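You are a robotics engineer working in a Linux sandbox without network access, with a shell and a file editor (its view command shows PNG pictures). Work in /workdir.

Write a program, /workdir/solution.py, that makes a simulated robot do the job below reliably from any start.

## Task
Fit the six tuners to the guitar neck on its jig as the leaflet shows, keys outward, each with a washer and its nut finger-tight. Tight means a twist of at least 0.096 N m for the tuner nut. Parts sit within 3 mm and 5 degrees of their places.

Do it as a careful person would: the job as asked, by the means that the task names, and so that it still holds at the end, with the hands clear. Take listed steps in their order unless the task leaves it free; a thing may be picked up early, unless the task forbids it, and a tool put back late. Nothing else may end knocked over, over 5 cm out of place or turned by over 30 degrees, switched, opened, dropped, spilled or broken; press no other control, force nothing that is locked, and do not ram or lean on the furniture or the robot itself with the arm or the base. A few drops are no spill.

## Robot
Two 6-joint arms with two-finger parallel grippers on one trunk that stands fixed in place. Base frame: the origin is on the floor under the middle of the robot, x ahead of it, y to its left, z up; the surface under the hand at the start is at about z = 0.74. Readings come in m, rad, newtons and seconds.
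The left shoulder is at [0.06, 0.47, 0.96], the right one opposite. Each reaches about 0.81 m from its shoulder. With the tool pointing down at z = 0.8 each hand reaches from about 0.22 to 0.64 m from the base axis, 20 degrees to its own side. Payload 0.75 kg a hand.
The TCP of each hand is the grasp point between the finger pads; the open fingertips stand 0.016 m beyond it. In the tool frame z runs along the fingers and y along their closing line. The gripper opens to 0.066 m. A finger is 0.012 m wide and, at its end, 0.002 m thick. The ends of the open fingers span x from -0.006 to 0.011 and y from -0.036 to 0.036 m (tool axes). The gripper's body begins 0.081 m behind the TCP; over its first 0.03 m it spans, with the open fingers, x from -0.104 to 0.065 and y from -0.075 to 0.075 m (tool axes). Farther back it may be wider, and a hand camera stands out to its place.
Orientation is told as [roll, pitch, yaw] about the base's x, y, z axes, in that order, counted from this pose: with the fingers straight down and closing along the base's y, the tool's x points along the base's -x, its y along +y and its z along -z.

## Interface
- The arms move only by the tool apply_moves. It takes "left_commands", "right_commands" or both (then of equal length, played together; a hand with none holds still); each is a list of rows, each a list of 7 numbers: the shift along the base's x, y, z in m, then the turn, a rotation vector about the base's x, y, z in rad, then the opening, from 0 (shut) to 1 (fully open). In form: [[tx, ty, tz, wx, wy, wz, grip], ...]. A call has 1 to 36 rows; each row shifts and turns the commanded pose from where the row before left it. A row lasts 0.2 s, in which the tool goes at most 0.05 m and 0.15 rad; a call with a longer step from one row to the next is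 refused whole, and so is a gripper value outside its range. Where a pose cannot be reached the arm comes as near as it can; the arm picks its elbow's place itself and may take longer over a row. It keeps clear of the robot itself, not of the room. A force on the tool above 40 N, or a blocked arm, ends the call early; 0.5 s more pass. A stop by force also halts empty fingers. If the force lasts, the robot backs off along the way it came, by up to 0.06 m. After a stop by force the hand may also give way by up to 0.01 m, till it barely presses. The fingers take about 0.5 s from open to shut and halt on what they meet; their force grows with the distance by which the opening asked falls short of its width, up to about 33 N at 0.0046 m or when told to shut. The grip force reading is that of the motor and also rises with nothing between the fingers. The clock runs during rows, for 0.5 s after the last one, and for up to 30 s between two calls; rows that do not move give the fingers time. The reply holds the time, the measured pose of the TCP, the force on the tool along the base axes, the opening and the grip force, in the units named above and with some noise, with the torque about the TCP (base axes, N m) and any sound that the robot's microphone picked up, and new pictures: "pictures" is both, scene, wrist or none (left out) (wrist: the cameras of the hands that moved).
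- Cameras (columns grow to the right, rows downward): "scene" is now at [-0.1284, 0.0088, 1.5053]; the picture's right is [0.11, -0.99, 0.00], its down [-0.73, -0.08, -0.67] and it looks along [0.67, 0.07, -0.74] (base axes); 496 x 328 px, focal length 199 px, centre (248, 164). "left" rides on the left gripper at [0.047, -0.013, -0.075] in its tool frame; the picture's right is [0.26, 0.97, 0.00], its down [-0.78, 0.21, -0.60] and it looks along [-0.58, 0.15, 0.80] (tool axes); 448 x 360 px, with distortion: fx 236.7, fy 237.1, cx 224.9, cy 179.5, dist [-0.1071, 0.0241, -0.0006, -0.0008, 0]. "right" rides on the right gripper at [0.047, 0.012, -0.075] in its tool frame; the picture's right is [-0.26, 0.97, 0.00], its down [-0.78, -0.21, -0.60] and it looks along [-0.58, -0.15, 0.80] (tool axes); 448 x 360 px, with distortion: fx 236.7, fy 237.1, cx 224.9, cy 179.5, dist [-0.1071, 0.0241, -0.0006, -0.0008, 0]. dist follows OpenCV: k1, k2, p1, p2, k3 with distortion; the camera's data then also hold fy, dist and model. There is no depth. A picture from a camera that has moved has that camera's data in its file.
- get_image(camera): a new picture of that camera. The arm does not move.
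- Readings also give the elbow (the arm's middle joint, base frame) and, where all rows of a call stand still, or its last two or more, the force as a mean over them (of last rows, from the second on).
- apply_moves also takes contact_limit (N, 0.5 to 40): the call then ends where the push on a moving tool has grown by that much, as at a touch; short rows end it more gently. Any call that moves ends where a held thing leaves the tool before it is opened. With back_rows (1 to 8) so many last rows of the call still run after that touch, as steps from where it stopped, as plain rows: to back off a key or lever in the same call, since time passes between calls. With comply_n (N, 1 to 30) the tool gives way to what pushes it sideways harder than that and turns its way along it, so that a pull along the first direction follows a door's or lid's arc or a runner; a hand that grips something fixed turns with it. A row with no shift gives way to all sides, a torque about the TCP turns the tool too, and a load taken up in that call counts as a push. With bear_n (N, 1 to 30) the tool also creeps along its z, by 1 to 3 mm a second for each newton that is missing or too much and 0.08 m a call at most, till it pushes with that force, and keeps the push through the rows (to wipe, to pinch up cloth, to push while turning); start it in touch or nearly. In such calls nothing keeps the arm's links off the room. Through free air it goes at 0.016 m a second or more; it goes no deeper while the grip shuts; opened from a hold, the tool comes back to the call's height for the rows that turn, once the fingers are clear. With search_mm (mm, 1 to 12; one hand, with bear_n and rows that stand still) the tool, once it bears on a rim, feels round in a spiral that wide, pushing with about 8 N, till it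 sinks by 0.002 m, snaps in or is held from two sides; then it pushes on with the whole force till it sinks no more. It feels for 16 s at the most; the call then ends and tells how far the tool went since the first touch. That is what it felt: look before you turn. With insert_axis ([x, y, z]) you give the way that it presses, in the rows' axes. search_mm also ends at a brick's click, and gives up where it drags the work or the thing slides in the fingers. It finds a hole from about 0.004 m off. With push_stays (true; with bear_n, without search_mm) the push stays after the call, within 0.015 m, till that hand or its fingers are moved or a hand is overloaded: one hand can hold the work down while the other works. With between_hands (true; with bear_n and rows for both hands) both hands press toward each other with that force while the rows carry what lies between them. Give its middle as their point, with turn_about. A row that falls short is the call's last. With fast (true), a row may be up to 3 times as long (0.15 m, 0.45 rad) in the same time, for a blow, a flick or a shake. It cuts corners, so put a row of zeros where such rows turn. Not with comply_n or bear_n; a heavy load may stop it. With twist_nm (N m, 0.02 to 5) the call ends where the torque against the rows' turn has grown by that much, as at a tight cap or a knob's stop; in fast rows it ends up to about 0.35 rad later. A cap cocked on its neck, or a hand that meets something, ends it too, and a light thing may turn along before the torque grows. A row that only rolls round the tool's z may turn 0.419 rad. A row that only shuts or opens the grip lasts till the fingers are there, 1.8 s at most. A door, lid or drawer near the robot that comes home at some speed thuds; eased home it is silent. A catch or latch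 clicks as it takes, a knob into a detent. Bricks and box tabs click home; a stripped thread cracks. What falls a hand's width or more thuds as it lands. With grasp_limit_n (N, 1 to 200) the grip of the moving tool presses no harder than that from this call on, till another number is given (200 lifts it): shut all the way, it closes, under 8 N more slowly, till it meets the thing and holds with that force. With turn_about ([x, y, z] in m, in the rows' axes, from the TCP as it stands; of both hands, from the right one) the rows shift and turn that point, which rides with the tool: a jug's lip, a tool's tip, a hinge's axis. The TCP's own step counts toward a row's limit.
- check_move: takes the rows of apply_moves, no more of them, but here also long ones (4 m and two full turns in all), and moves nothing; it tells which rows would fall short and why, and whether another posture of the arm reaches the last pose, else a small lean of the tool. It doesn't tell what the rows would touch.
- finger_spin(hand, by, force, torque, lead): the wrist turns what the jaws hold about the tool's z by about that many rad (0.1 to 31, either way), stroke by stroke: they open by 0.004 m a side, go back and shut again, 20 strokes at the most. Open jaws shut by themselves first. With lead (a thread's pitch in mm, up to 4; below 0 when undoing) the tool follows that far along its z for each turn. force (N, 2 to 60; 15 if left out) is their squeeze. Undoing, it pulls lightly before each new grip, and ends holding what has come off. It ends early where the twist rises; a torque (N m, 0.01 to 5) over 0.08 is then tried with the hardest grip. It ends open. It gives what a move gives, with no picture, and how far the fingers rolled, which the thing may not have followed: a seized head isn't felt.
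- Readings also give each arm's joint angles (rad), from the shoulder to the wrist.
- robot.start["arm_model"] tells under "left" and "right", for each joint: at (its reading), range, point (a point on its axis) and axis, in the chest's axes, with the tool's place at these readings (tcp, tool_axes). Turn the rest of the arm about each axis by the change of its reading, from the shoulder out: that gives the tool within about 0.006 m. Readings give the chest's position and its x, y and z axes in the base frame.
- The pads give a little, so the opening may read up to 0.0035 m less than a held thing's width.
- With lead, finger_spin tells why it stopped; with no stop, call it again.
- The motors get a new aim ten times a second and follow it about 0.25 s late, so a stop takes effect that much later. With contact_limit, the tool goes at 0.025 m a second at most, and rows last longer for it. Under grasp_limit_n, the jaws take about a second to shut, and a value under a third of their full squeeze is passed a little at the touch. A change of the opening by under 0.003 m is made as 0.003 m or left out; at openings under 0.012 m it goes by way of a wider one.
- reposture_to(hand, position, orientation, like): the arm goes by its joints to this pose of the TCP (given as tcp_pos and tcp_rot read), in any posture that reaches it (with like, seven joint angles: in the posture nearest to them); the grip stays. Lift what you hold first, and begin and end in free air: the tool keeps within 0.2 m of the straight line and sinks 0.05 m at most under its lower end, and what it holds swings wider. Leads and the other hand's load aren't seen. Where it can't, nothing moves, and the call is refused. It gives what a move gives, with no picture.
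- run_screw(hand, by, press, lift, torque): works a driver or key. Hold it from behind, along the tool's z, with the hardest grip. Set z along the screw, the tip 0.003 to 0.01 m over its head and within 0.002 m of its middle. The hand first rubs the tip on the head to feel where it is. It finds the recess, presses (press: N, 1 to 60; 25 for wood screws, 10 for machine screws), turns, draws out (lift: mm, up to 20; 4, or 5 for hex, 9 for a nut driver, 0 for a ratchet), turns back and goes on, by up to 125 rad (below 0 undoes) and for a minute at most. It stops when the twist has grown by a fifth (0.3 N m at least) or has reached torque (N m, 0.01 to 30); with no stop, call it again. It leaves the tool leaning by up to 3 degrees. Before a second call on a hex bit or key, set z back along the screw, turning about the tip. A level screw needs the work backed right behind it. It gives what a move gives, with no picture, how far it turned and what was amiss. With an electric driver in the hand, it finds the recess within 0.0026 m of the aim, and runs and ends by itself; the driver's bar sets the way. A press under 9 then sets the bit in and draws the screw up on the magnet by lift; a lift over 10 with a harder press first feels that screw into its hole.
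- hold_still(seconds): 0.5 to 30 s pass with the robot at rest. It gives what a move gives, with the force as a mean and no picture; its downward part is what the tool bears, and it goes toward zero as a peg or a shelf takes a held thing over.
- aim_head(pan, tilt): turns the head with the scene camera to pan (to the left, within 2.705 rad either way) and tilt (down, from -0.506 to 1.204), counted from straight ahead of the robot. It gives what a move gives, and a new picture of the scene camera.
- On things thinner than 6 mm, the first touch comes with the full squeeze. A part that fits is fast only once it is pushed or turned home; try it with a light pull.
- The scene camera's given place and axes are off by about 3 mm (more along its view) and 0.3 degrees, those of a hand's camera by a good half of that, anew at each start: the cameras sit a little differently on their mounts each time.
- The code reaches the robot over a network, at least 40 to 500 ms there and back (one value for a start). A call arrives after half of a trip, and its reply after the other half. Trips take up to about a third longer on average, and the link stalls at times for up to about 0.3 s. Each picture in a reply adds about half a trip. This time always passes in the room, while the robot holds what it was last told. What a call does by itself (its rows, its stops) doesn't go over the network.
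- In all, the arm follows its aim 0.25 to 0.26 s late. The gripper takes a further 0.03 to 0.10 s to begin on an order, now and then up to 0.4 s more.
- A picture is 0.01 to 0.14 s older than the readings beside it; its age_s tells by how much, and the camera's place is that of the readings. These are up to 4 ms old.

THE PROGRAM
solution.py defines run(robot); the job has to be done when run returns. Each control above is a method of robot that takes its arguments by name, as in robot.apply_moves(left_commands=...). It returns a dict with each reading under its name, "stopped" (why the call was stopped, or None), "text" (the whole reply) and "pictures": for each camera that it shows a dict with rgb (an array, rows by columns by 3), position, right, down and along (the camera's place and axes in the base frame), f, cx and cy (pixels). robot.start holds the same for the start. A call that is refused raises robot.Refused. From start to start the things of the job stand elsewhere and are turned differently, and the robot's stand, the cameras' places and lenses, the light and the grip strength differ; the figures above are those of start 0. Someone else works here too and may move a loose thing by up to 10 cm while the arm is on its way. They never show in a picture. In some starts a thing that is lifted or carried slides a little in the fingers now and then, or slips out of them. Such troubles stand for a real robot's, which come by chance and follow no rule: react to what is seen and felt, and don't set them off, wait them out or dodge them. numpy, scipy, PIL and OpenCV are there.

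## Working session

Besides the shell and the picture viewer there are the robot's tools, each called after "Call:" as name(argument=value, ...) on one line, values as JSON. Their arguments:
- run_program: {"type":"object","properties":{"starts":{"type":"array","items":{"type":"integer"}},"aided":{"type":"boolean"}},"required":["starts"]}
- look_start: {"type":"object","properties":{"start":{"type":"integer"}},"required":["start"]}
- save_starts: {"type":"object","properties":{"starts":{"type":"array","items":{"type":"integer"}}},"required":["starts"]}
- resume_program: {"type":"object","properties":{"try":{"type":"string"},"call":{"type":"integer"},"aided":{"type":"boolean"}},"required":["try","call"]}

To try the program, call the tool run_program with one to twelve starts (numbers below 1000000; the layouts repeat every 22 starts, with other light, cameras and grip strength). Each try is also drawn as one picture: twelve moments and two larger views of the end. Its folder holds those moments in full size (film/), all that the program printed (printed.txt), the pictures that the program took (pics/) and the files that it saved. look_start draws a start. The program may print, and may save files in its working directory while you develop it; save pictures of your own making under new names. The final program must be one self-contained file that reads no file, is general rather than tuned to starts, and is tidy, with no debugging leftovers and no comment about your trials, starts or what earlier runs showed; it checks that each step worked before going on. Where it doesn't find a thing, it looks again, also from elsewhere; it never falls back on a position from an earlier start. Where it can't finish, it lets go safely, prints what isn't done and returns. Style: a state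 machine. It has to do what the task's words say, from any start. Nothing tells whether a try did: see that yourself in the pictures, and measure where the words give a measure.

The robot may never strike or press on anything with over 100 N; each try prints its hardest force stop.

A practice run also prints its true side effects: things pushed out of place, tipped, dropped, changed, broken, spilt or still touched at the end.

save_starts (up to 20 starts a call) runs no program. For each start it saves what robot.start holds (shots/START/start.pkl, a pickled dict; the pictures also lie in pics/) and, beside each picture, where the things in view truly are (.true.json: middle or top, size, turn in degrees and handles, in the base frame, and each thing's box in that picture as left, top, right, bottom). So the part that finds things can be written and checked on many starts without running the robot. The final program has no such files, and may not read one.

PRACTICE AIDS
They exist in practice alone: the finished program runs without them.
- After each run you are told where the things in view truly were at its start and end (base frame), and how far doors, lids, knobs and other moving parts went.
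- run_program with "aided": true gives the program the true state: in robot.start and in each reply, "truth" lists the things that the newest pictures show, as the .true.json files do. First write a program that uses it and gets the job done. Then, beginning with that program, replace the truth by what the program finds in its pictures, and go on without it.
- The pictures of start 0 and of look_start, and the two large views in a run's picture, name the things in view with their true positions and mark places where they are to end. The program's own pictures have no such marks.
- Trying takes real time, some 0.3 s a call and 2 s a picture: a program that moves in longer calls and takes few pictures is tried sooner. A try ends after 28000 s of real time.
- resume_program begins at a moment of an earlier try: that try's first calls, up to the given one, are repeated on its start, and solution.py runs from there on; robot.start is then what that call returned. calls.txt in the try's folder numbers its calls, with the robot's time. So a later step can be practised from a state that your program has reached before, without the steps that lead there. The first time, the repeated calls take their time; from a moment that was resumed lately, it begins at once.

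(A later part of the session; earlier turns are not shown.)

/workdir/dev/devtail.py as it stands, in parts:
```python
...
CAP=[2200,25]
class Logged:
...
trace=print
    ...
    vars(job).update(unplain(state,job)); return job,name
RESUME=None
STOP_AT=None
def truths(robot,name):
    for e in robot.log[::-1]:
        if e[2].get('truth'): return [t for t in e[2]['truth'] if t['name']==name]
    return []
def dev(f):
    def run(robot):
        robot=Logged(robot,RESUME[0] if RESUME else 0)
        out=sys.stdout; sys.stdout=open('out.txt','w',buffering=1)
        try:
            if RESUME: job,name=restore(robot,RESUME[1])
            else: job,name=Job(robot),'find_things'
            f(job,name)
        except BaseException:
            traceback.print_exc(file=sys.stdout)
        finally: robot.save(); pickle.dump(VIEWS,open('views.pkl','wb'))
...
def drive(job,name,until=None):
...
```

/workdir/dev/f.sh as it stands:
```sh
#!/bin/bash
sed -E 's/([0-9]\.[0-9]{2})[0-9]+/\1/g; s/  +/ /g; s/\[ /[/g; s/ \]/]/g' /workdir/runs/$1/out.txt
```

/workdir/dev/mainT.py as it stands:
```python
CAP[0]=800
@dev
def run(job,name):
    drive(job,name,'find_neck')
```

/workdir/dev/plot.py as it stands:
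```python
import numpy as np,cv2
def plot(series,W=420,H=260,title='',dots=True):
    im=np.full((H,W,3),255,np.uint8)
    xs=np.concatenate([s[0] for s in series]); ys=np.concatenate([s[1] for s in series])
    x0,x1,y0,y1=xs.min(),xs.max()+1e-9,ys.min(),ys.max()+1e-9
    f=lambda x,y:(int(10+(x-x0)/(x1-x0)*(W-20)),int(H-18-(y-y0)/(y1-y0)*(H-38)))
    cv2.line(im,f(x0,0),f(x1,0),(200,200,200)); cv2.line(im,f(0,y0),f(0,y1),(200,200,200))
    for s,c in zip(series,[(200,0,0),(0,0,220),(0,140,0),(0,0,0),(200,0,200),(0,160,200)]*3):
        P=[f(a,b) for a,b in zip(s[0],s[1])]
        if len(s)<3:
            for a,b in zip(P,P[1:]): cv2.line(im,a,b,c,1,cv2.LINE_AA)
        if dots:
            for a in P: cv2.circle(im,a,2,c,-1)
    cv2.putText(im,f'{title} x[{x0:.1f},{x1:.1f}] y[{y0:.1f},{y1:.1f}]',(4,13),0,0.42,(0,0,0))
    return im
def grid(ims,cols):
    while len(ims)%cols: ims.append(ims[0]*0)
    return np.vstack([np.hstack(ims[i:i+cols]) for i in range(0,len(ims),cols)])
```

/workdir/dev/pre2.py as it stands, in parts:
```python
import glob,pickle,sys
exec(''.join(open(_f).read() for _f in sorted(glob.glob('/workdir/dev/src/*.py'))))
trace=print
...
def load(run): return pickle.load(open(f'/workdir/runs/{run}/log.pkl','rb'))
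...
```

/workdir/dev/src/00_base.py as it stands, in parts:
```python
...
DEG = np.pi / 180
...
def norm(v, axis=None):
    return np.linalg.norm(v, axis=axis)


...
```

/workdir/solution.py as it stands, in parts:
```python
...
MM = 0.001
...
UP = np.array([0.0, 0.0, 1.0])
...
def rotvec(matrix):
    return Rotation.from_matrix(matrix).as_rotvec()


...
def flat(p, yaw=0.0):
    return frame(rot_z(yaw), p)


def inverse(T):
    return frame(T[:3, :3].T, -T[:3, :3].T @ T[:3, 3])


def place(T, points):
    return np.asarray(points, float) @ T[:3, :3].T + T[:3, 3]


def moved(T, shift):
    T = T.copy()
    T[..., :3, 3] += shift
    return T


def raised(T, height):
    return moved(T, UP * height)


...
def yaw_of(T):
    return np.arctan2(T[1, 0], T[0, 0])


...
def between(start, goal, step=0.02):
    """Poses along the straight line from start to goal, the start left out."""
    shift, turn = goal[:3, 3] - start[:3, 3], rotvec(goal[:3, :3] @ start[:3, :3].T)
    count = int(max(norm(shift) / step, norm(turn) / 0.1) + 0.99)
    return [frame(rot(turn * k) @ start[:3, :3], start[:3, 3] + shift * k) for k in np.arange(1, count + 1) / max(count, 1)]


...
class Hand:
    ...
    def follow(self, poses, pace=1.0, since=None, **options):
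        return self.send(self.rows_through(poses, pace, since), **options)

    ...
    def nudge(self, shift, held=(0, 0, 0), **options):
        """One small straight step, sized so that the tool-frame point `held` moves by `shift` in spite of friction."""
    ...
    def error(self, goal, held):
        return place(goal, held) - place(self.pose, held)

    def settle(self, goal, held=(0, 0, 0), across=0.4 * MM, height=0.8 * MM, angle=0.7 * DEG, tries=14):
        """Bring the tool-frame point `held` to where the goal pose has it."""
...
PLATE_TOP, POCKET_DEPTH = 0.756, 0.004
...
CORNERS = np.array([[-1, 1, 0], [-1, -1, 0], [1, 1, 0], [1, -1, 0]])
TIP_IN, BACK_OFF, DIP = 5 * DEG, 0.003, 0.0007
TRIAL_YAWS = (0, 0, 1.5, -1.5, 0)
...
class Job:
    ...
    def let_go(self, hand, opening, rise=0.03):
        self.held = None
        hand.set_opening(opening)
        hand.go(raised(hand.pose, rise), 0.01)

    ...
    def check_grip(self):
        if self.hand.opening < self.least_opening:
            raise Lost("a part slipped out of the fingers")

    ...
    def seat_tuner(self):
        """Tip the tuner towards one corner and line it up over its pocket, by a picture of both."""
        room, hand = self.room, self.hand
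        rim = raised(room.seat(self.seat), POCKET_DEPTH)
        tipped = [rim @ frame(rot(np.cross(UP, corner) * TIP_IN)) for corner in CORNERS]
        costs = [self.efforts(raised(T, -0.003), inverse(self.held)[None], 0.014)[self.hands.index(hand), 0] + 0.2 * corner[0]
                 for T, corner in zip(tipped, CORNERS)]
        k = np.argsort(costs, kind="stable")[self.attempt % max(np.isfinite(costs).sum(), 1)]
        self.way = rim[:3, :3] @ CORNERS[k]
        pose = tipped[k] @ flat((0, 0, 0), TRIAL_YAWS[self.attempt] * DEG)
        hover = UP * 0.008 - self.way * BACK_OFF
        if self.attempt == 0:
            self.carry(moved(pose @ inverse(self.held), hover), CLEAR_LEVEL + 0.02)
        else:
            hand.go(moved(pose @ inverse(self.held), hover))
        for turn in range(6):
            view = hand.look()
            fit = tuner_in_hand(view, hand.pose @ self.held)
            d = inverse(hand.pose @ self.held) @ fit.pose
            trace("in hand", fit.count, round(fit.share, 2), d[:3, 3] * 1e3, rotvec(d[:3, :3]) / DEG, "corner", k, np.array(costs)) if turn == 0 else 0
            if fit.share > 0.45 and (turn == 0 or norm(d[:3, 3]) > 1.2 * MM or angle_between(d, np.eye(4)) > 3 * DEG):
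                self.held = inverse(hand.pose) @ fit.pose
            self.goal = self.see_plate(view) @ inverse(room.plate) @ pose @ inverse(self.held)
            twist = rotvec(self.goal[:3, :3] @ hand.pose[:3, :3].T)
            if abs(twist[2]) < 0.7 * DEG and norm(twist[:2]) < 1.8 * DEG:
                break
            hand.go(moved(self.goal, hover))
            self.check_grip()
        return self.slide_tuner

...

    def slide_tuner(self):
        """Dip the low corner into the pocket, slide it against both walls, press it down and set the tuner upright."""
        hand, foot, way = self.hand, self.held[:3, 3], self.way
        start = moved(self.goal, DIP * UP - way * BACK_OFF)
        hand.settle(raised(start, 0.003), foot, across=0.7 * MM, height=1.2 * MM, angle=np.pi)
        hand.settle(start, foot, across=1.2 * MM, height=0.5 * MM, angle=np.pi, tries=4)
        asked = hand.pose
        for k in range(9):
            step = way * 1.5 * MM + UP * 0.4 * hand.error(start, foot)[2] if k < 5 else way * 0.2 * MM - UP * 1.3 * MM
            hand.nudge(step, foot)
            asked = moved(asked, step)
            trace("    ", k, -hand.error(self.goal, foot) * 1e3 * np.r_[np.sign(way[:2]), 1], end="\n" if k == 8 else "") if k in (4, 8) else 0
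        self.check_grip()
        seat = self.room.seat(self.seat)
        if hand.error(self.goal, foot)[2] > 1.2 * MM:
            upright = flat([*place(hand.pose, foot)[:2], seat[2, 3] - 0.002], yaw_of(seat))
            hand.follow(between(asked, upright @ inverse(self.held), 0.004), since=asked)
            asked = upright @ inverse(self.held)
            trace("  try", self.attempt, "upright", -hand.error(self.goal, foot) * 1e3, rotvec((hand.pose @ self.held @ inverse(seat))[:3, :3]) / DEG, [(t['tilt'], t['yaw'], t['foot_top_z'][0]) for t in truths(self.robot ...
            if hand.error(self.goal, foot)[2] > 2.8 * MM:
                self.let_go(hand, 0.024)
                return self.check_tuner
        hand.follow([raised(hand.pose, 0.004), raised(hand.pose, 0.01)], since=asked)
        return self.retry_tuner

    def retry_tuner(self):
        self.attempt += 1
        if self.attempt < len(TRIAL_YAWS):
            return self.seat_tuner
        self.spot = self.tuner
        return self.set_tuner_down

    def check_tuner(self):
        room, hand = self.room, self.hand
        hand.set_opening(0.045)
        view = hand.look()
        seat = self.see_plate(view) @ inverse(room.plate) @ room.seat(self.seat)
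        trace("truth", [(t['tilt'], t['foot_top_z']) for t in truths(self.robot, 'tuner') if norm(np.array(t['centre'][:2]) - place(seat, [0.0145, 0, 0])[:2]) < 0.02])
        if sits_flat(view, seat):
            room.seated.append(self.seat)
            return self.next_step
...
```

```bash
cd /workdir/dev; cat > lg.py <<'E'
from pre2 import *
import sys
run,a,b=sys.argv[1],int(sys.argv[2]),int(sys.argv[3]); hand=sys.argv[4] if len(sys.argv)>4 else 'right'; name=sys.argv[5] if len(sys.argv)>5 else None
L=load(run); base=len(open(f'/workdir/runs/{run}/calls.txt').read().strip().split('\n'))-(len(L)-1)
f=lambda v,d=1:' '.join('%.*f'%(d,x) for x in v)
for i in range(a,b+1):
    if not 0<=i-base<len(L): continue
    n,k,o=L[i-base]
    if 'time' not in o or hand+'_tcp_pos' not in o or n=='get_image': print(i,n); continue
    rows=k.get(hand+'_commands'); p=np.array(o[hand+'_tcp_pos'])
    print(i,len(rows) if rows else n,f(np.sum(rows,0)[:3]*1e3) if rows else '','| p',f(p*1e3),'r',f(np.array(o[hand+'_tcp_rot'])/DEG),'op %.1f'%(o[hand+'_opening']*1e3),'F',f(o[hand+'_ft_force'],0),'|',*['%s t%s y%s'%(f(np.array(t['centre'])*1e3,0),t['tilt'],t['yaw']) for t in o.get('truth',[]) if name and name==t['name'][-len(name):] and norm(t['centre']-p)<0.04])
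E
python3 lg.py 045_start11 44 82 right tuner; ./f.sh 045_start11 | sed -n 12,22p
```

```text
44 1 5.5 1.8 2.0 | p 338.5 -442.9 771.8 r -1.0 14.3 -9.7 op 30.0 F -8 -2 2 | 335 -425 762 t0 y178.0
45 1 0.1 0.8 0.2 | p 338.8 -442.0 771.9 r -1.0 14.3 -9.7 op 30.0 F -7 -1 3 | 335 -425 762 t0 y178.0
46 1 0.0 0.0 0.0 | p 339.1 -441.9 771.9 r -1.0 14.3 -9.7 op 7.8 F -5 -1 3 | 335 -425 762 t0 y178.0
47 get_image
48 35 73.0 436.9 21.0 | p 418.9 -7.1 790.5 r 4.1 15.7 -97.0 op 7.8 F 3 2 3 | 434 4 787 t6 y90.0
49 get_image
50 1 2.6 4.5 2.3 | p 418.1 -6.7 786.5 r 3.5 15.0 -97.0 op 7.8 F -10 -13 3 | 433 4 783 t5 y90.0
51 1 6.0 -2.3 1.3 | p 419.0 -5.5 787.8 r 3.6 14.9 -96.5 op 8.1 F -11 -11 2 | 434 5 784 t5 y91.0
52 1 0.6 0.6 -2.4 | p 419.6 -4.5 785.0 r 3.6 14.9 -96.5 op 8.1 F -11 -12 2 | 435 6 782 t5 y91.0
53 1 -4.6 0.7 9.6 | p 418.5 -5.8 784.9 r 3.3 14.5 -96.6 op 8.1 F 4 6 -3 | 434 5 781 t4 y91.0
54 1 -2.5 0.4 0.2 | p 418.0 -6.1 784.6 r 3.2 14.4 -96.7 op 8.1 F 11 11 -5 | 433 5 781 t4 y90.0
55 1 -1.6 -1.5 -0.2 | p 416.5 -7.4 782.9 r 3.1 14.3 -96.7 op 8.1 F 12 12 -6 | 432 3 779 t4 y91.0
56 1 -1.6 -1.5 0.5 | p 414.8 -9.0 784.2 r 3.2 14.3 -96.7 op 8.1 F 12 13 -5 | 430 2 781 t4 y91.0
57 1 -1.7 -1.4 0.5 | p 413.2 -10.6 784.2 r 3.2 14.2 -96.7 op 8.1 F 11 12 -5 | 428 0 781 t4 y91.0
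58 1 0.0 -1.2 -3.1 | p 412.4 -12.0 782.9 r 3.3 14.3 -96.8 op 8.1 F 10 12 -5 | 428 -1 779 t4 y90.0
59 1 -0.7 -1.0 -2.8 | p 412.3 -12.0 782.9 r 3.4 14.6 -96.8 op 8.1 F 10 12 -2 | 428 -1 779 t5 y90.0
60 1 -0.5 -0.7 -2.8 | p 412.2 -12.1 782.8 r 3.6 14.9 -96.8 op 8.1 F 10 12 -2 | 428 -1 779 t5 y90.0
61 1 3.4 -3.9 -3.4 | p 412.2 -11.6 782.7 r 3.7 15.1 -96.5 op 8.1 F 5 9 1 | 427 -1 779 t5 y91.0
62 2 5.9 4.6 -3.8 | p 415.9 -7.4 782.8 r 0.3 11.2 -98.1 op 8.1 F -10 -12 3 | 430 3 777 t1 y90.0
63 2 0.5 7.3 29.2 | p 416.4 -6.7 791.4 r 0.1 11.0 -98.4 op 8.1 F 0 -1 -6 | 431 3 786 t1 y90.0
64 2 -1.4 -0.7 -12.9 | p 418.5 -4.6 796.2 r 6.1 7.1 -96.6 op 8.1 F -10 -15 2 | 433 5 792 t7 y91.0
65 get_image
66 1 5.0 -4.9 -2.9 | p 419.7 -6.8 793.4 r 5.9 6.3 -98.0 op 8.1 F -10 -14 2 | 434 3 788 t7 y89.0
67 get_image
68 1 -4.5 4.8 -3.5 | p 420.6 -6.6 789.8 r 5.7 6.2 -98.8 op 8.1 F -10 -14 1 | 435 3 785 t7 y89.0
69 1 0.3 0.6 -3.0 | p 420.7 -6.1 787.8 r 5.7 6.1 -98.8 op 8.1 F -10 -14 2 | 435 3 782 t7 y89.0
70 1 0.5 -3.1 1.7 | p 421.4 -4.8 787.6 r 5.9 6.6 -98.7 op 8.1 F 5 8 0 | 436 4 783 t7 y89.0
71 1 1.6 -2.0 2.9 | p 420.6 -5.9 786.4 r 5.8 6.3 -98.7 op 8.1 F 8 10 -2 | 435 3 781 t7 y89.0
72 1 -4.2 5.8 -4.7 | p 418.9 -4.9 786.4 r 5.8 6.3 -98.8 op 8.1 F -3 -6 1 | 433 5 781 t7 y89.0
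73 1 -1.6 1.3 -0.3 | p 417.7 -3.6 786.4 r 5.8 6.3 -98.8 op 8.1 F -8 -12 2 | 432 6 781 t7 y89.0
74 1 -1.4 1.4 -0.2 | p 416.4 -2.6 786.4 r 5.8 6.3 -98.8 op 8.1 F -8 -13 2 | 431 7 781 t7 y89.0
75 1 -1.5 1.3 -0.2 | p 414.6 -1.3 786.3 r 5.8 6.3 -98.8 op 8.1 F -5 -8 1 | 429 8 781 t7 y89.0
76 1 -1.6 1.4 -0.2 | p 413.2 -0.5 786.4 r 5.8 6.3 -98.8 op 8.1 F -9 -13 2 | 427 9 781 t7 y89.0
77 1 0.1 0.3 -1.4 | p 413.0 -0.1 785.8 r 5.8 6.3 -98.8 op 8.1 F -7 -12 2 | 427 9 781 t7 y89.0
78 1 -0.1 0.4 -1.0 | p 413.2 0.7 784.8 r 5.8 6.3 -98.8 op 8.1 F -10 -15 3 | 427 10 780 t7 y89.0
79 1 -1.4 -1.5 0.3 | p 413.9 1.6 785.0 r 6.0 6.6 -98.8 op 8.1 F 2 1 2 | 428 11 780 t7 y89.0
80 1 -0.3 -0.1 -2.6 | p 414.1 2.4 784.5 r 6.2 6.9 -98.9 op 8.1 F 8 8 3 | 428 12 780 t7 y89.0
81 2 10.5 1.1 29.0 | p 413.4 1.9 793.0 r 6.5 7.1 -99.0 op 8.1 F 3 4 -6 | 428 11 788 t7 y89.0
82 3 -0.6 -13.6 -21.5 | p 419.9 -7.4 793.7 r -6.1 14.9 -99.4 op 8.1 F 3 4 2 | 434 4 788 t8 y91.0
[(571.0, -134.0, 136), (344.0, -439.0, 87), (344.0, -351.0, -169), (367.0, -197.0, -74), (562.0, -274.0, -49), (693.0, -195.0, 152)]
== choose_tuner [38]
plan right [344.18 -438.57] lean 12 az 260 cost 0.81 seat 0 spot None
== pick_tuner [38]
near 76 0.73 [-0.25 1.05 0.13]
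== seat_tuner [47]
in hand 55 0.86 [0.06 0.26 -0.02] [0.05 0.01 -0.14] corner 1 [0.23 0.12 1.63 0.54]
== slide_tuner [49]
 4 [3.6 2.68 -0.16] 8 [4.08 3.28 -1.45]
 try 0 upright [-3.14 -0.79 -2.21] [0.4 -0.21 -0.12] [(1, 90.0, 0.75)]
== retry_tuner [63]
```

```bash
cd /workdir/dev; cat > b.sh <<'E'
#!/bin/bash
# ./b.sh [-r run call]... files...
cd /workdir/dev; R="import base64"
while [ "$1" = "-r" ]; do R="$R
"$(python3 -c "
import base64;print('RESUMES.append((%d,base64.b64decode(%r)))'%($3,base64.b64encode(open('/workdir/runs/$2/ck/$3.pkl','rb').read()).decode()))"); shift 3; done
(cat src/*.py devtail.py; echo "$R"; cat "$@") > ../solution.py; python3 -m py_compile ../solution.py
E
cat > ed.py <<'E'
def sub(f,a,b,c=1):
    f='/workdir/dev/'+f if '/' in f or f=='devtail.py' else [x for x in __import__('glob').glob('/workdir/dev/src/%s*'%f)][0]
    s=open(f).read(); assert a in s,(f,a); open(f,'w').write(s.replace(a,b,c))
def cut(f,a,b,new):
    f=[x for x in __import__('glob').glob('/workdir/dev/src/%s*'%f)][0]
    s=open(f).read(); i=s.index(a); j=s.index(b,i+1) if b else len(s); open(f,'w').write(s[:i]+new+s[j:])
E
python3 - <<'E'
from ed import *
sub('devtail.py','RESUME=None\n','RESUMES=[]\n')
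sub('devtail.py','''        robot=Logged(robot,RESUME[0] if RESUME else 0)
''','''        def off(r):
            hs=pickle.loads(r[1])[1]
            return sum(abs(hs[h]['joints'][k]-robot.start[h+'_joint angles'][j]) for h in hs for k,j in ((1,1),(2,3)))
        RESUME=min(RESUMES,key=off) if len(RESUMES)>1 else RESUMES[0] if RESUMES else None
        robot=Logged(robot,RESUME[0] if RESUME else 0)
''')
cut('71','    def slide_tuner','    def retry_tuner','''    def slide_tuner(self):
        """Dip the low corner into the pocket, slide it against both walls and set the tuner upright under a light push."""
        hand, foot, way = self.hand, self.held[:3, 3], self.way
        start = moved(self.goal, -way * BACK_OFF)
        hand.settle(raised(start, 0.004), foot, across=0.7 * MM, height=1.2 * MM, angle=np.pi)
        rim = self.touch_down(start, 0.003)
        trace("   touch", -hand.error(self.goal, foot) * 1e3 * np.r_[np.sign(way[:2]), 1], [(t['tilt'], t['yaw'], round(t['foot_top_z'][0] * 1e3)) for t in truths(self.robot, 'tuner') if norm(np.array(t['centre'][:2]) - place(hand.pose, foot)[:2]) < 0.022])
        asked = raised(hand.pose, -0.002)
        for _ in range(5):
            step = way * 1.5 * MM + UP * 0.1 * MM
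            hand.nudge(step, foot)
            asked = moved(asked, step)
        trace("   slid", -hand.error(self.goal, foot) * 1e3 * np.r_[np.sign(way[:2]), 1], [(t['tilt'], t['yaw'], round(t['foot_top_z'][0] * 1e3)) for t in truths(self.robot, 'tuner') if norm(np.array(t['centre'][:2]) - place(hand.pose, foot)[:2]) < 0.022])
        self.check_grip()
        if -hand.error(self.goal, foot)[2] < rim + 0.8 * MM:
            seat = self.room.seat(self.seat)
            target = place(hand.pose, foot) * [1, 1, 0] + way * 1.5 * MM + UP * (place(self.goal, foot)[2] + rim - POCKET_DEPTH - 0.003)
            upright = flat(target, yaw_of(seat)) @ inverse(self.held)
            hand.follow(between(asked, upright, 0.003), since=asked)
            asked = upright
            trace("  try", self.attempt, "upright", (-hand.error(self.goal, foot) - UP * rim) * 1e3 * np.r_[np.sign(way[:2]), 1], rotvec((hand.pose @ self.held @ inverse(seat))[:3, :3]) / DEG, [(t['tilt'], t['yaw'], round(t['foot_top_z'][0] * 1e3)) for t in truths(self.robot, 'tuner') if norm(np.array(t['centre'][:2]) - place(seat, [0.0145, 0, 0])[:2]) < 0.02])
            if -hand.error(self.goal, foot)[2] < rim - 3.2 * MM:
                self.let_go(hand, 0.024)
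                return self.check_tuner
        hand.follow([raised(hand.pose, 0.004), raised(hand.pose, 0.01)], since=asked)
        return self.retry_tuner

    def touch_down(self, goal, within):
        """Lower the held part in small steps until it stops, near its goal's level; gives the height over that."""
        hand, foot = self.hand, self.held[:3, 3]
        heights = [-hand.error(goal, foot)[2]] * 2
        while len(heights) < 14 and heights[-1] > -within - 0.002:
            hand.nudge(np.r_[0.6 * hand.error(goal, foot)[:2], -1.1 * MM], foot)
            heights.append(-hand.error(goal, foot)[2])
            if len(heights) > 3 and heights[-1] < within and heights[-3] - heights[-1] < 0.6 * MM:
                break
        trace("   heights", np.array(heights[1:]) * 1e3)
        return heights[-1]

''')
sub('70','TIP_IN, BACK_OFF, DIP = 5 * DEG, 0.003, 0.0007','TIP_IN, BACK_OFF = 7.5 * DEG, 0.003')
sub('71','hover = UP * 0.008','hover = UP * 0.009')
E
cat > t2.py <<'E'
CAP[0]=130
@dev
def run(job,name):
    drive(job,name,'choose_tuner')
E
for s in 19 0 13; do grep -m1 "== seat_tuner" ../runs/045_start$s/out.txt; done; python3 -c "
import pickle;print([k for k in pickle.load(open('/workdir/runs/044_start10/log.pkl','rb'))[0][2]])"
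```

```text
== seat_tuner [71]
== seat_tuner [68]
== seat_tuner [70]
['stopped', 'text', 'time', 'left_tcp_pos', 'left_tcp_rot', 'left_ft_force', 'left_moment', 'left_opening', 'left_grasp_force', 'left_joint angles', 'left_elbow', 'right_tcp_pos', 'right_tcp_rot', 'right_ft_force', 'right_moment', 'right_opening', 'right_grasp_force', 'right_joint angles', 'right_elbow', 'chest position', 'chest axes', 'head pan, tilt', 'taken', 'truth', 'pictures', 'arm_model']
```

```bash
cd /workdir/dev; ./b.sh -r 045_start11 47 -r 045_start0 68 -r 045_start19 71 t2.py
```

```text
(no output)
```

Call:
resume_program(try="045_start11", call=47, aided=true)

```text
start 11: the program ran to its end; ended at 153 s after 53 calls; force stops 0; side effects: none; picture: runs/046_start11/film.png
truly, at the start (base frame, m): guitar neck middle [0.245, 0.094, 0.754], turned -98.0 degrees; tuner middle [0.335, -0.425, 0.762], turned 178.0 degrees; fibre washer middle [0.429, -0.201, 0.761], turned -90.0 degrees; tuner middle [0.551, -0.128, 0.762], turned -134.0 degrees; fibre washer middle [0.463, -0.201, 0.761], turned -90.0 degrees; tuner middle [0.363, -0.215, 0.762], turned 15.0 degrees; fibre washer middle [0.497, -0.201, 0.761], turned -90.0 degrees; tuner middle [0.673, -0.192, 0.762], turned -118.0 degrees; fibre washer middle [0.429, -0.235, 0.761], turned -90.0 degrees; tuner middle [0.565, -0.288, 0.762], turned 39.0 degrees; fibre washer middle [0.463, -0.235, 0.761], turned -90.0 degrees; tuner middle [0.322, -0.356, 0.762], turned -79.0 degrees; fibre washer middle [0.497, -0.235, 0.761], turned -90.0 degrees; tuner nut middle [0.429, -0.269, 0.763], turned -90.0 degrees; tuner nut middle [0.463, -0.269, 0.763], turned -90.0 degrees; tuner nut middle [0.497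, -0.269, 0.763], turned -90.0 degrees
truly, at the end (base frame, m): guitar neck middle [0.245, 0.094, 0.754], turned -98.0 degrees; tuner middle [0.433, 0.004, 0.774], turned 91.0 degrees; fibre washer middle [0.429, -0.201, 0.761], turned -90.0 degrees; tuner middle [0.551, -0.128, 0.762], turned -134.0 degrees; fibre washer middle [0.463, -0.201, 0.761], turned -90.0 degrees; tuner middle [0.363, -0.215, 0.762], turned 15.0 degrees; tuner middle [0.565, -0.288, 0.762], turned 39.0 degrees; tuner middle [0.322, -0.356, 0.762], turned -79.0 degrees; peg board middle [0.463, -0.252, 0.752], turned -90.0 degrees; tuner leaflet middle [0.684, 0.149, 0.873], turned -84.0 degrees; tail block middle [0.358, 0.895, 0.76], turned 0.0 degrees; neck block middle [0.458, 0.89, 0.76], turned 0.0 degrees
```

Call:
resume_program(try="045_start0", call=68, aided=true)

```text
start 0: the program ran to its end; ended at 197 s after 69 calls; force stops 0; side effects: none; picture: runs/047_start0/film.png
truly, at the start (base frame, m): guitar neck middle [0.379, 0.163, 0.754], turned -88.0 degrees; tuner middle [0.489, -0.468, 0.762], turned -85.0 degrees; tuner middle [0.569, -0.462, 0.762], turned 33.0 degrees; fibre washer middle [0.616, -0.27, 0.761], turned -91.0 degrees; tuner middle [0.502, -0.208, 0.762], turned -17.0 degrees; fibre washer middle [0.65, -0.271, 0.761], turned -91.0 degrees; tuner middle [0.483, -0.285, 0.762], turned 69.0 degrees; fibre washer middle [0.581, -0.303, 0.761], turned -91.0 degrees; tuner middle [0.4, -0.276, 0.762], turned 143.0 degrees; fibre washer middle [0.615, -0.304, 0.761], turned -91.0 degrees; tuner middle [0.72, -0.256, 0.762], turned 58.0 degrees; fibre washer middle [0.649, -0.305, 0.761], turned -91.0 degrees; tuner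 nut middle [0.58, -0.337, 0.763], turned -91.0 degrees; tuner nut middle [0.614, -0.338, 0.763], turned -91.0 degrees; tuner nut middle [0.648, -0.339, 0.763], turned -91.0 degrees; tuner nut middle [0.579, -0.371, 0.763], turned -91.0 degrees
truly, at the end (base frame, m): guitar neck middle [0.379, 0.163, 0.754], turned -88.0 degrees; tuner middle [0.489, -0.468, 0.762], turned -85.0 degrees; tuner middle [0.582, -0.046, 0.774], turned 90.0 degrees; tuner middle [0.483, -0.285, 0.762], turned 69.0 degrees; tuner middle [0.4, -0.276, 0.762], turned 143.0 degrees; tuner leaflet middle [0.793, 0.088, 0.873], turned -102.0 degrees; peg board middle [0.614, -0.321, 0.752], turned -91.0 degrees
```

Call:
resume_program(try="045_start19", call=71, aided=true)

```text
start 19: the program ran to its end; ended at 195 s after 26 calls; force stops 0; side effects: none; picture: runs/048_start19/film.png
truly, at the start (base frame, m): guitar neck middle [0.294, 0.297, 0.754], turned -89.0 degrees; tuner middle [0.331, -0.305, 0.762], turned -91.0 degrees; fibre washer middle [0.476, -0.144, 0.761], turned -98.0 degrees; tuner middle [0.34, -0.099, 0.762], turned -164.0 degrees; fibre washer middle [0.51, -0.149, 0.761], turned -98.0 degrees; tuner middle [0.248, -0.061, 0.762], turned -32.0 degrees; fibre washer middle [0.544, -0.153, 0.761], turned -98.0 degrees; tuner middle [0.403, -0.162, 0.762], turned -178.0 degrees; fibre washer middle [0.472, -0.178, 0.761], turned -98.0 degrees; tuner middle [0.676, -0.074, 0.762], turned -87.0 degrees; fibre washer middle [0.506, -0.182, 0.761], turned -98.0 degrees; tuner middle [0.3, -0.214, 0.762], turned -119.0 degrees; fibre washer middle [0.539, -0.187, 0.761], turned -98.0 degrees; tuner nut middle [0.468, -0.212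, 0.763], turned -98.0 degrees; tuner nut middle [0.501, -0.216, 0.763], turned -98.0 degrees; tuner nut middle [0.535, -0.22, 0.763], turned -98.0 degrees
truly, at the end (base frame, m): guitar neck middle [0.294, 0.297, 0.754], turned -89.0 degrees; tuner middle [0.331, -0.305, 0.762], turned -91.0 degrees; tuner middle [0.34, -0.099, 0.762], turned -164.0 degrees; tuner middle [0.482, 0.054, 0.774], turned 92.0 degrees; tuner middle [0.403, -0.162, 0.762], turned -178.0 degrees; tuner middle [0.3, -0.214, 0.762], turned -119.0 degrees; tuner leaflet middle [0.669, 0.173, 0.873], turned -87.0 degrees; peg board middle [0.503, -0.199, 0.752], turned -98.0 degrees
```

```bash
cd /workdir/dev; for r in $(ls ../runs | grep -E "^04[678]"); do echo "# $r"; ./f.sh $r | grep -v "^==" | head -24 | cut -c1-150; done
```

```text
# 046_start11
in hand 54 0.83 [0.08 0.24 -0.03] [0.17 0.03 0.01] corner 1 [0.3 0.13 inf 0.54]
 heights [3.4 2.9 3.17 2.67]
 touch [-3.57 -4.17 2.67] [(9, 91.0, 759)]
 slid [4.21 4.14 -0.72] [(8, 90.0, 756)]
 try 0 upright [6.87 5.05 -5.17] [-0.32 0.34 0.3] [(1, 90.0, 755)]
truth [(16, [0.74, 0.80])]
sits 36 0.29 0.29
in hand 46 0.71 [-1.37 -5.43 -3.09] [-16.15 2.74 -0.14] corner 0 [0.29 0.12 inf 0.56]
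 heights [4.24 3.17 2.7 1.93 0.32 -2.54 -2.73 -2.72]
 touch [-3.41 -2.95 -2.72] [(9, 90.0, 755)]
 slid [-0.52 -0.83 -4.12] [(9, 90.0, 753)]
 try 1 upright [-0.49 -0.39 -4.44] [-0.21 0.11 -0.18] [(4, 91.0, 752)]
truth [(0, [0.75, 0.79])]
sits 98 0.88 0.67
# 047_start0
in hand 58 0.85 [-0.06 -0.26 -0.04] [0.2 -0.43 0.45] corner 0 [0.41 0.58 inf 0.68]
 heights [4.59 3.07 2.53 2.57]
 touch [-3.78 -3.46 2.57] [(11, 90.0, 756)]
 slid [-0.21 -1.37 1.56] [(11, 89.0, 755)]
 try 0 upright [-0.97 1.94 -2.41] [-0.13 -0.14 -0.1] [(0, 90.0, 756)]
in hand 62 0.85 [0.28 0.3 -0.81] [-2.52 1.42 -0.84] corner 1 [0.45 0.55 inf 0.71]
 heights [3.87 2.54 2. 2.9]
 touch [-4.7 -3.62 2.9] [(15, 92.0, 756)]
 slid [0.87 2.95 2.41] [(15, 92.0, 755)]
 try 1 upright [1.73 2.23 -2.85] [-0.39 0.73 0.19] [(4, 91.0, 756)]
in hand 57 0.77 [0.34 0.23 -0.06] [0.34 -0.33 0.63] corner 1 [0.31 0.74 inf 0.59]
 heights [3.94 3.01 2.99 1.73 -0.05 -0.43 0.67]
 touch [-4.15 -3.61 0.67] [(16, 94.0, 753)]
 slid [-0.1 2.64 0.07] [(17, 92.0, 753)]
 try 2 upright [-0.37 3.61 -3.89] [-0.2 0.63 -0.04] [(7, 89.0, 752)]
truth [(0, [0.75, 0.79])]
sits 95 0.81 0.78
# 048_start19
in hand 68 0.81 [0.1 0.07 0.01] [-0.23 -0.3 -0.03] corner 1 [0.16 0.1 0.6 1.88]
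 heights [4.38 4.29 4.27 3.55 2.34 1.75 -0.66 -0.44 -1.42 -1.77 -1.74]
 touch [-4.06 -2.4 -1.74] [(10, 92.0, 754)]
 slid [1.05 0.93 -2.25] [(10, 92.0, 753)]
 try 0 upright [1.05 1.22 -4.09] [0.53 -0.17 0.22] [(0, 91.0, 752)]
truth [(0, [0.75, 0.79])]
sits 112 0.85 0.62
```

```bash
cd /workdir/dev; python3 - <<'E'
from ed import *
cut('71','    def touch_down','    def retry_tuner','''    def touch_down(self, goal, within):
        """Lower the held part in small, even steps until it stops near its goal's level; gives the height over that."""
        hand, foot = self.hand, self.held[:3, 3]
        heights = [-hand.error(goal, foot)[2]]
        while len(heights) < 16 and heights[-1] > -within - 0.002:
            hand.nudge(-UP * (1.5 if heights[-1] > within + MM else 1.0) * MM, foot)
            heights.append(-hand.error(goal, foot)[2])
            if len(heights) > 4 and heights[-1] < within and heights[-4] - heights[-1] < 0.9 * MM:
                break
        trace("   heights", np.array(heights) * 1e3)
        return heights[-1]

''')
sub('71','hand.settle(raised(start, 0.004), foot, across=0.7 * MM, height=1.2 * MM, angle=np.pi)','hand.settle(raised(start, 0.007), foot, across=0.6 * MM, height=1.5 * MM, angle=np.pi)')
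sub('71','asked = raised(hand.pose, -0.002)','asked = raised(hand.pose, -0.003)')
sub('71','hover = UP * 0.009','hover = UP * 0.010')
E
sed -i 's/CAP\[0\]=800/CAP[0]=420/' mainT.py; ./b.sh mainT.py
```

```text
(no output)
```

Call:
run_program(starts=[0,2,10,11,13,19], aided=true)

```text
start 0: the program ran to its end; ended at 479 s after 420 calls; force stops 0; side effects: nk tuner2 is still touched; picture: runs/049_start0/film.png
truly, at the start (base frame, m): guitar neck middle [0.379, 0.163, 0.754], turned -88.0 degrees; tuner middle [0.489, -0.468, 0.762], turned -85.0 degrees; tuner middle [0.569, -0.462, 0.762], turned 33.0 degrees; fibre washer middle [0.616, -0.27, 0.761], turned -91.0 degrees; tuner middle [0.502, -0.208, 0.762], turned -17.0 degrees; fibre washer middle [0.65, -0.271, 0.761], turned -91.0 degrees; tuner middle [0.483, -0.285, 0.762], turned 69.0 degrees; fibre washer middle [0.581, -0.303, 0.761], turned -91.0 degrees; tuner middle [0.4, -0.276, 0.762], turned 143.0 degrees; fibre washer middle [0.615, -0.304, 0.761], turned -91.0 degrees; tuner middle [0.72, -0.256, 0.762], turned 58.0 degrees; fibre washer middle [0.649, -0.305, 0.761], turned -91.0 degrees; tuner nut middle [0.58, -0.337, 0.763], turned -91.0 degrees; tuner nut middle [0.614, -0.338, 0.763], turned -91.0 degrees; tuner nut middle [0.648, -0.339, 0.763], turned -91.0 degrees; tuner nut middle [0.579, -0.371, 0.763], turned -91.0 degrees
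truly, at the end (base frame, m): guitar neck middle [0.379, 0.163, 0.754], turned -88.0 degrees; tuner middle [0.503, -0.046, 0.774], turned -91.0 degrees; tuner middle [0.582, -0.12, 0.786], turned 91.0 degrees; tuner middle [0.582, -0.046, 0.774], turned 90.0 degrees; tuner middle [0.483, -0.285, 0.762], turned 69.0 degrees; tuner middle [0.583, -0.084, 0.774], turned 90.0 degrees; peg board middle [0.614, -0.321, 0.752], turned -91.0 degrees; tuner leaflet middle [0.793, 0.088, 0.873], turned -102.0 degrees

start 2: the program ran to its end; ended at 514 s after 420 calls; force stops 1, the hardest at 40 N; side effects: none; picture: runs/049_start2/film.png
truly, at the start (base frame, m): guitar neck middle [0.283, 0.322, 0.754], turned -92.0 degrees; tuner middle [0.403, -0.177, 0.762], turned 25.0 degrees; fibre washer middle [0.486, -0.033, 0.761], turned -91.0 degrees; tuner middle [0.564, -0.24, 0.762], turned -36.0 degrees; tuner middle [0.282, -0.197, 0.762], turned -92.0 degrees; tuner middle [0.386, -0.044, 0.762], turned -172.0 degrees; fibre washer middle [0.485, -0.067, 0.761], turned -91.0 degrees; tuner middle [0.301, -0.072, 0.762], turned -109.0 degrees; tuner middle [0.681, -0.141, 0.762], turned 30.0 degrees; tuner nut middle [0.485, -0.101, 0.763], turned -91.0 degrees; tuner nut middle [0.519, -0.135, 0.763], turned -91.0 degrees; tuner leaflet middle [0.648, 0.236, 0.873], turned -79.0 degrees
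truly, at the end (base frame, m): guitar neck middle [0.283, 0.322, 0.754], turned -92.0 degrees; tuner middle [0.426, 0.1, 0.778], turned -156.0 degrees; tuner middle [0.359, -0.107, 0.762], turned 132.0 degrees; tuner middle [0.483, 0.116, 0.774], turned 90.0 degrees; fibre washer middle [0.554, -0.033, 0.761], turned -91.0 degrees; tuner middle [0.404, 0.153, 0.774], turned -89.0 degrees; tuner middle [0.482, 0.154, 0.774], turned 90.0 degrees; tuner middle [0.681, -0.141, 0.762], turned 30.0 degrees; peg board middle [0.519, -0.084, 0.752], turned -91.0 degrees

start 10: the program ran to its end; ended at 474 s after 420 calls; force stops 0; side effects: none; picture: runs/049_start10/film.png
truly, at the start (base frame, m): guitar neck middle [0.227, 0.4, 0.754], turned -87.0 degrees; tuner middle [0.496, 0.077, 0.762], turned -12.0 degrees; fibre washer middle [0.501, -0.086, 0.761], turned -63.0 degrees; tuner middle [0.246, -0.141, 0.762], turned 138.0 degrees; fibre washer middle [0.531, -0.071, 0.761], turned -63.0 degrees; tuner middle [0.354, -0.146, 0.762], turned -164.0 degrees; fibre washer middle [0.562, -0.056, 0.761], turned -63.0 degrees; tuner middle [0.354, -0.214, 0.762], turned 136.0 degrees; fibre washer middle [0.516, -0.117, 0.761], turned -63.0 degrees; tuner middle [0.242, -0.216, 0.762], turned -148.0 degrees; fibre washer middle [0.546, -0.102, 0.761], turned -63.0 degrees; tuner middle [0.39, -0.052, 0.762], turned -136.0 degrees; fibre washer middle [0.577, -0.086, 0.761], turned -63.0 degrees; tuner nut middle [0.531, -0.147, 0.763], turned -63.0 degrees; tuner nut middle [0.562, -0.132, 0.763], turned -63.0 degrees; tuner nut middle [0.592, -0.117, 0.763], turned -63.0 degrees
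truly, at the end (base frame, m): guitar neck middle [0.227, 0.4, 0.754], turned -87.0 degrees; tuner middle [0.432, 0.154, 0.774], turned 90.0 degrees; tuner middle [0.246, -0.141, 0.762], turned 138.0 degrees; tuner middle [0.432, 0.078, 0.774], turned 90.0 degrees; tuner middle [0.353, 0.116, 0.774], turned -89.0 degrees; tuner middle [0.432, 0.116, 0.774], turned 89.0 degrees; tuner middle [0.354, 0.154, 0.774], turned -91.0 degrees; peg board middle [0.554, -0.117, 0.752], turned -63.0 degrees; tuner leaflet middle [0.658, 0.325, 0.873], turned -98.0 degrees

start 11: the program ran to its end; ended at 505 s after 389 calls; force stops 0; side effects: none; picture: runs/049_start11/film.png
truly, at the start (base frame, m): guitar neck middle [0.245, 0.094, 0.754], turned -98.0 degrees; tuner middle [0.335, -0.425, 0.762], turned 178.0 degrees; fibre washer middle [0.429, -0.201, 0.761], turned -90.0 degrees; tuner middle [0.551, -0.128, 0.762], turned -134.0 degrees; fibre washer middle [0.463, -0.201, 0.761], turned -90.0 degrees; tuner middle [0.363, -0.215, 0.762], turned 15.0 degrees; fibre washer middle [0.497, -0.201, 0.761], turned -90.0 degrees; tuner middle [0.673, -0.192, 0.762], turned -118.0 degrees; fibre washer middle [0.429, -0.235, 0.761], turned -90.0 degrees; tuner middle [0.565, -0.288, 0.762], turned 39.0 degrees; fibre washer middle [0.463, -0.235, 0.761], turned -90.0 degrees; tuner middle [0.322, -0.356, 0.762], turned -79.0 degrees; fibre washer middle [0.497, -0.235, 0.761], turned -90.0 degrees; tuner nut middle [0.429, -0.269, 0.763], turned -90.0 degrees; tuner nut middle [0.463, -0.269, 0.763], turned -90.0 degrees; tuner nut middle [0.497, -0.269, 0.763], turned -90.0 degrees
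truly, at the end (base frame, m): guitar neck middle [0.245, 0.094, 0.754], turned -98.0 degrees; tuner middle [0.432, 0.004, 0.774], turned 90.0 degrees; tuner middle [0.354, -0.034, 0.774], turned -90.0 degrees; tuner middle [0.433, -0.034, 0.774], turned 89.0 degrees; tuner middle [0.354, -0.072, 0.774], turned -90.0 degrees; tuner middle [0.353, 0.004, 0.774], turned -90.0 degrees; tuner middle [0.432, -0.072, 0.774], turned 89.0 degrees; peg board middle [0.463, -0.252, 0.752], turned -90.0 degrees; tuner leaflet middle [0.684, 0.149, 0.873], turned -84.0 degrees; tail block middle [0.358, 0.895, 0.76], turned 0.0 degrees

start 13: the program ran to its end; ended at 588 s after 420 calls; force stops 0; side effects: nk tuner5 is still touched; picture: runs/049_start13/film.png
truly, at the start (base frame, m): guitar neck middle [0.374, 0.273, 0.754], turned -89.0 degrees; tuner middle [0.448, -0.324, 0.762], turned 145.0 degrees; fibre washer middle [0.543, -0.132, 0.761], turned -106.0 degrees; tuner middle [0.356, -0.085, 0.762], turned 128.0 degrees; fibre washer middle [0.576, -0.141, 0.761], turned -106.0 degrees; tuner middle [0.381, -0.15, 0.762], turned 68.0 degrees; fibre washer middle [0.609, -0.151, 0.761], turned -106.0 degrees; tuner middle [0.45, 0.142, 0.762], turned 178.0 degrees; fibre washer middle [0.534, -0.165, 0.761], turned -106.0 degrees; tuner middle [0.627, 0.165, 0.762], turned -152.0 degrees; fibre washer middle [0.566, -0.174, 0.761], turned -106.0 degrees; tuner middle [0.653, -0.324, 0.762], turned -23.0 degrees; fibre washer middle [0.599, -0.184, 0.761], turned -106.0 degrees; tuner nut middle [0.524, -0.197, 0.763], turned -106.0 degrees; tuner nut middle [0.557, -0.207, 0.763], turned -106.0 degrees; tuner nut middle [0.59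, -0.216, 0.763], turned -106.0 degrees
truly, at the end (base frame, m): guitar neck middle [0.374, 0.273, 0.754], turned -89.0 degrees; tuner middle [0.582, 0.015, 0.774], turned 90.0 degrees; tuner middle [0.356, -0.085, 0.762], turned 128.0 degrees; tuner middle [0.381, -0.15, 0.762], turned 68.0 degrees; tuner middle [0.582, 0.054, 0.774], turned 90.0 degrees; tuner middle [0.507, 0.052, 0.777], turned -92.0 degrees; tuner middle [0.653, -0.324, 0.762], turned -23.0 degrees; peg board middle [0.562, -0.19, 0.752], turned -106.0 degrees; tuner leaflet middle [0.829, 0.068, 0.873], turned -78.0 degrees

start 19: the program ran to its end; ended at 567 s after 409 calls; force stops 0; side effects: none; picture: runs/049_start19/film.png
truly, at the start (base frame, m): guitar neck middle [0.294, 0.297, 0.754], turned -89.0 degrees; tuner middle [0.331, -0.305, 0.762], turned -91.0 degrees; fibre washer middle [0.476, -0.144, 0.761], turned -98.0 degrees; tuner middle [0.34, -0.099, 0.762], turned -164.0 degrees; fibre washer middle [0.51, -0.149, 0.761], turned -98.0 degrees; tuner middle [0.248, -0.061, 0.762], turned -32.0 degrees; fibre washer middle [0.544, -0.153, 0.761], turned -98.0 degrees; tuner middle [0.403, -0.162, 0.762], turned -178.0 degrees; fibre washer middle [0.472, -0.178, 0.761], turned -98.0 degrees; tuner middle [0.676, -0.074, 0.762], turned -87.0 degrees; fibre washer middle [0.506, -0.182, 0.761], turned -98.0 degrees; tuner middle [0.3, -0.214, 0.762], turned -119.0 degrees; fibre washer middle [0.539, -0.187, 0.761], turned -98.0 degrees; tuner nut middle [0.468, -0.212, 0.763], turned -98.0 degrees; tuner nut middle [0.501, -0.216, 0.763], turned -98.0 degrees; tuner nut middle [0.535, -0.22, 0.763], turned -98.0 degrees
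truly, at the end (base frame, m): guitar neck middle [0.294, 0.297, 0.754], turned -89.0 degrees; tuner middle [0.404, 0.016, 0.774], turned -90.0 degrees; tuner middle [0.482, -0.024, 0.775], turned 90.0 degrees; tuner middle [0.483, 0.054, 0.774], turned 91.0 degrees; tuner middle [0.403, 0.054, 0.774], turned -90.0 degrees; tuner middle [0.483, 0.016, 0.774], turned 90.0 degrees; peg board middle [0.503, -0.199, 0.752], turned -98.0 degrees
```

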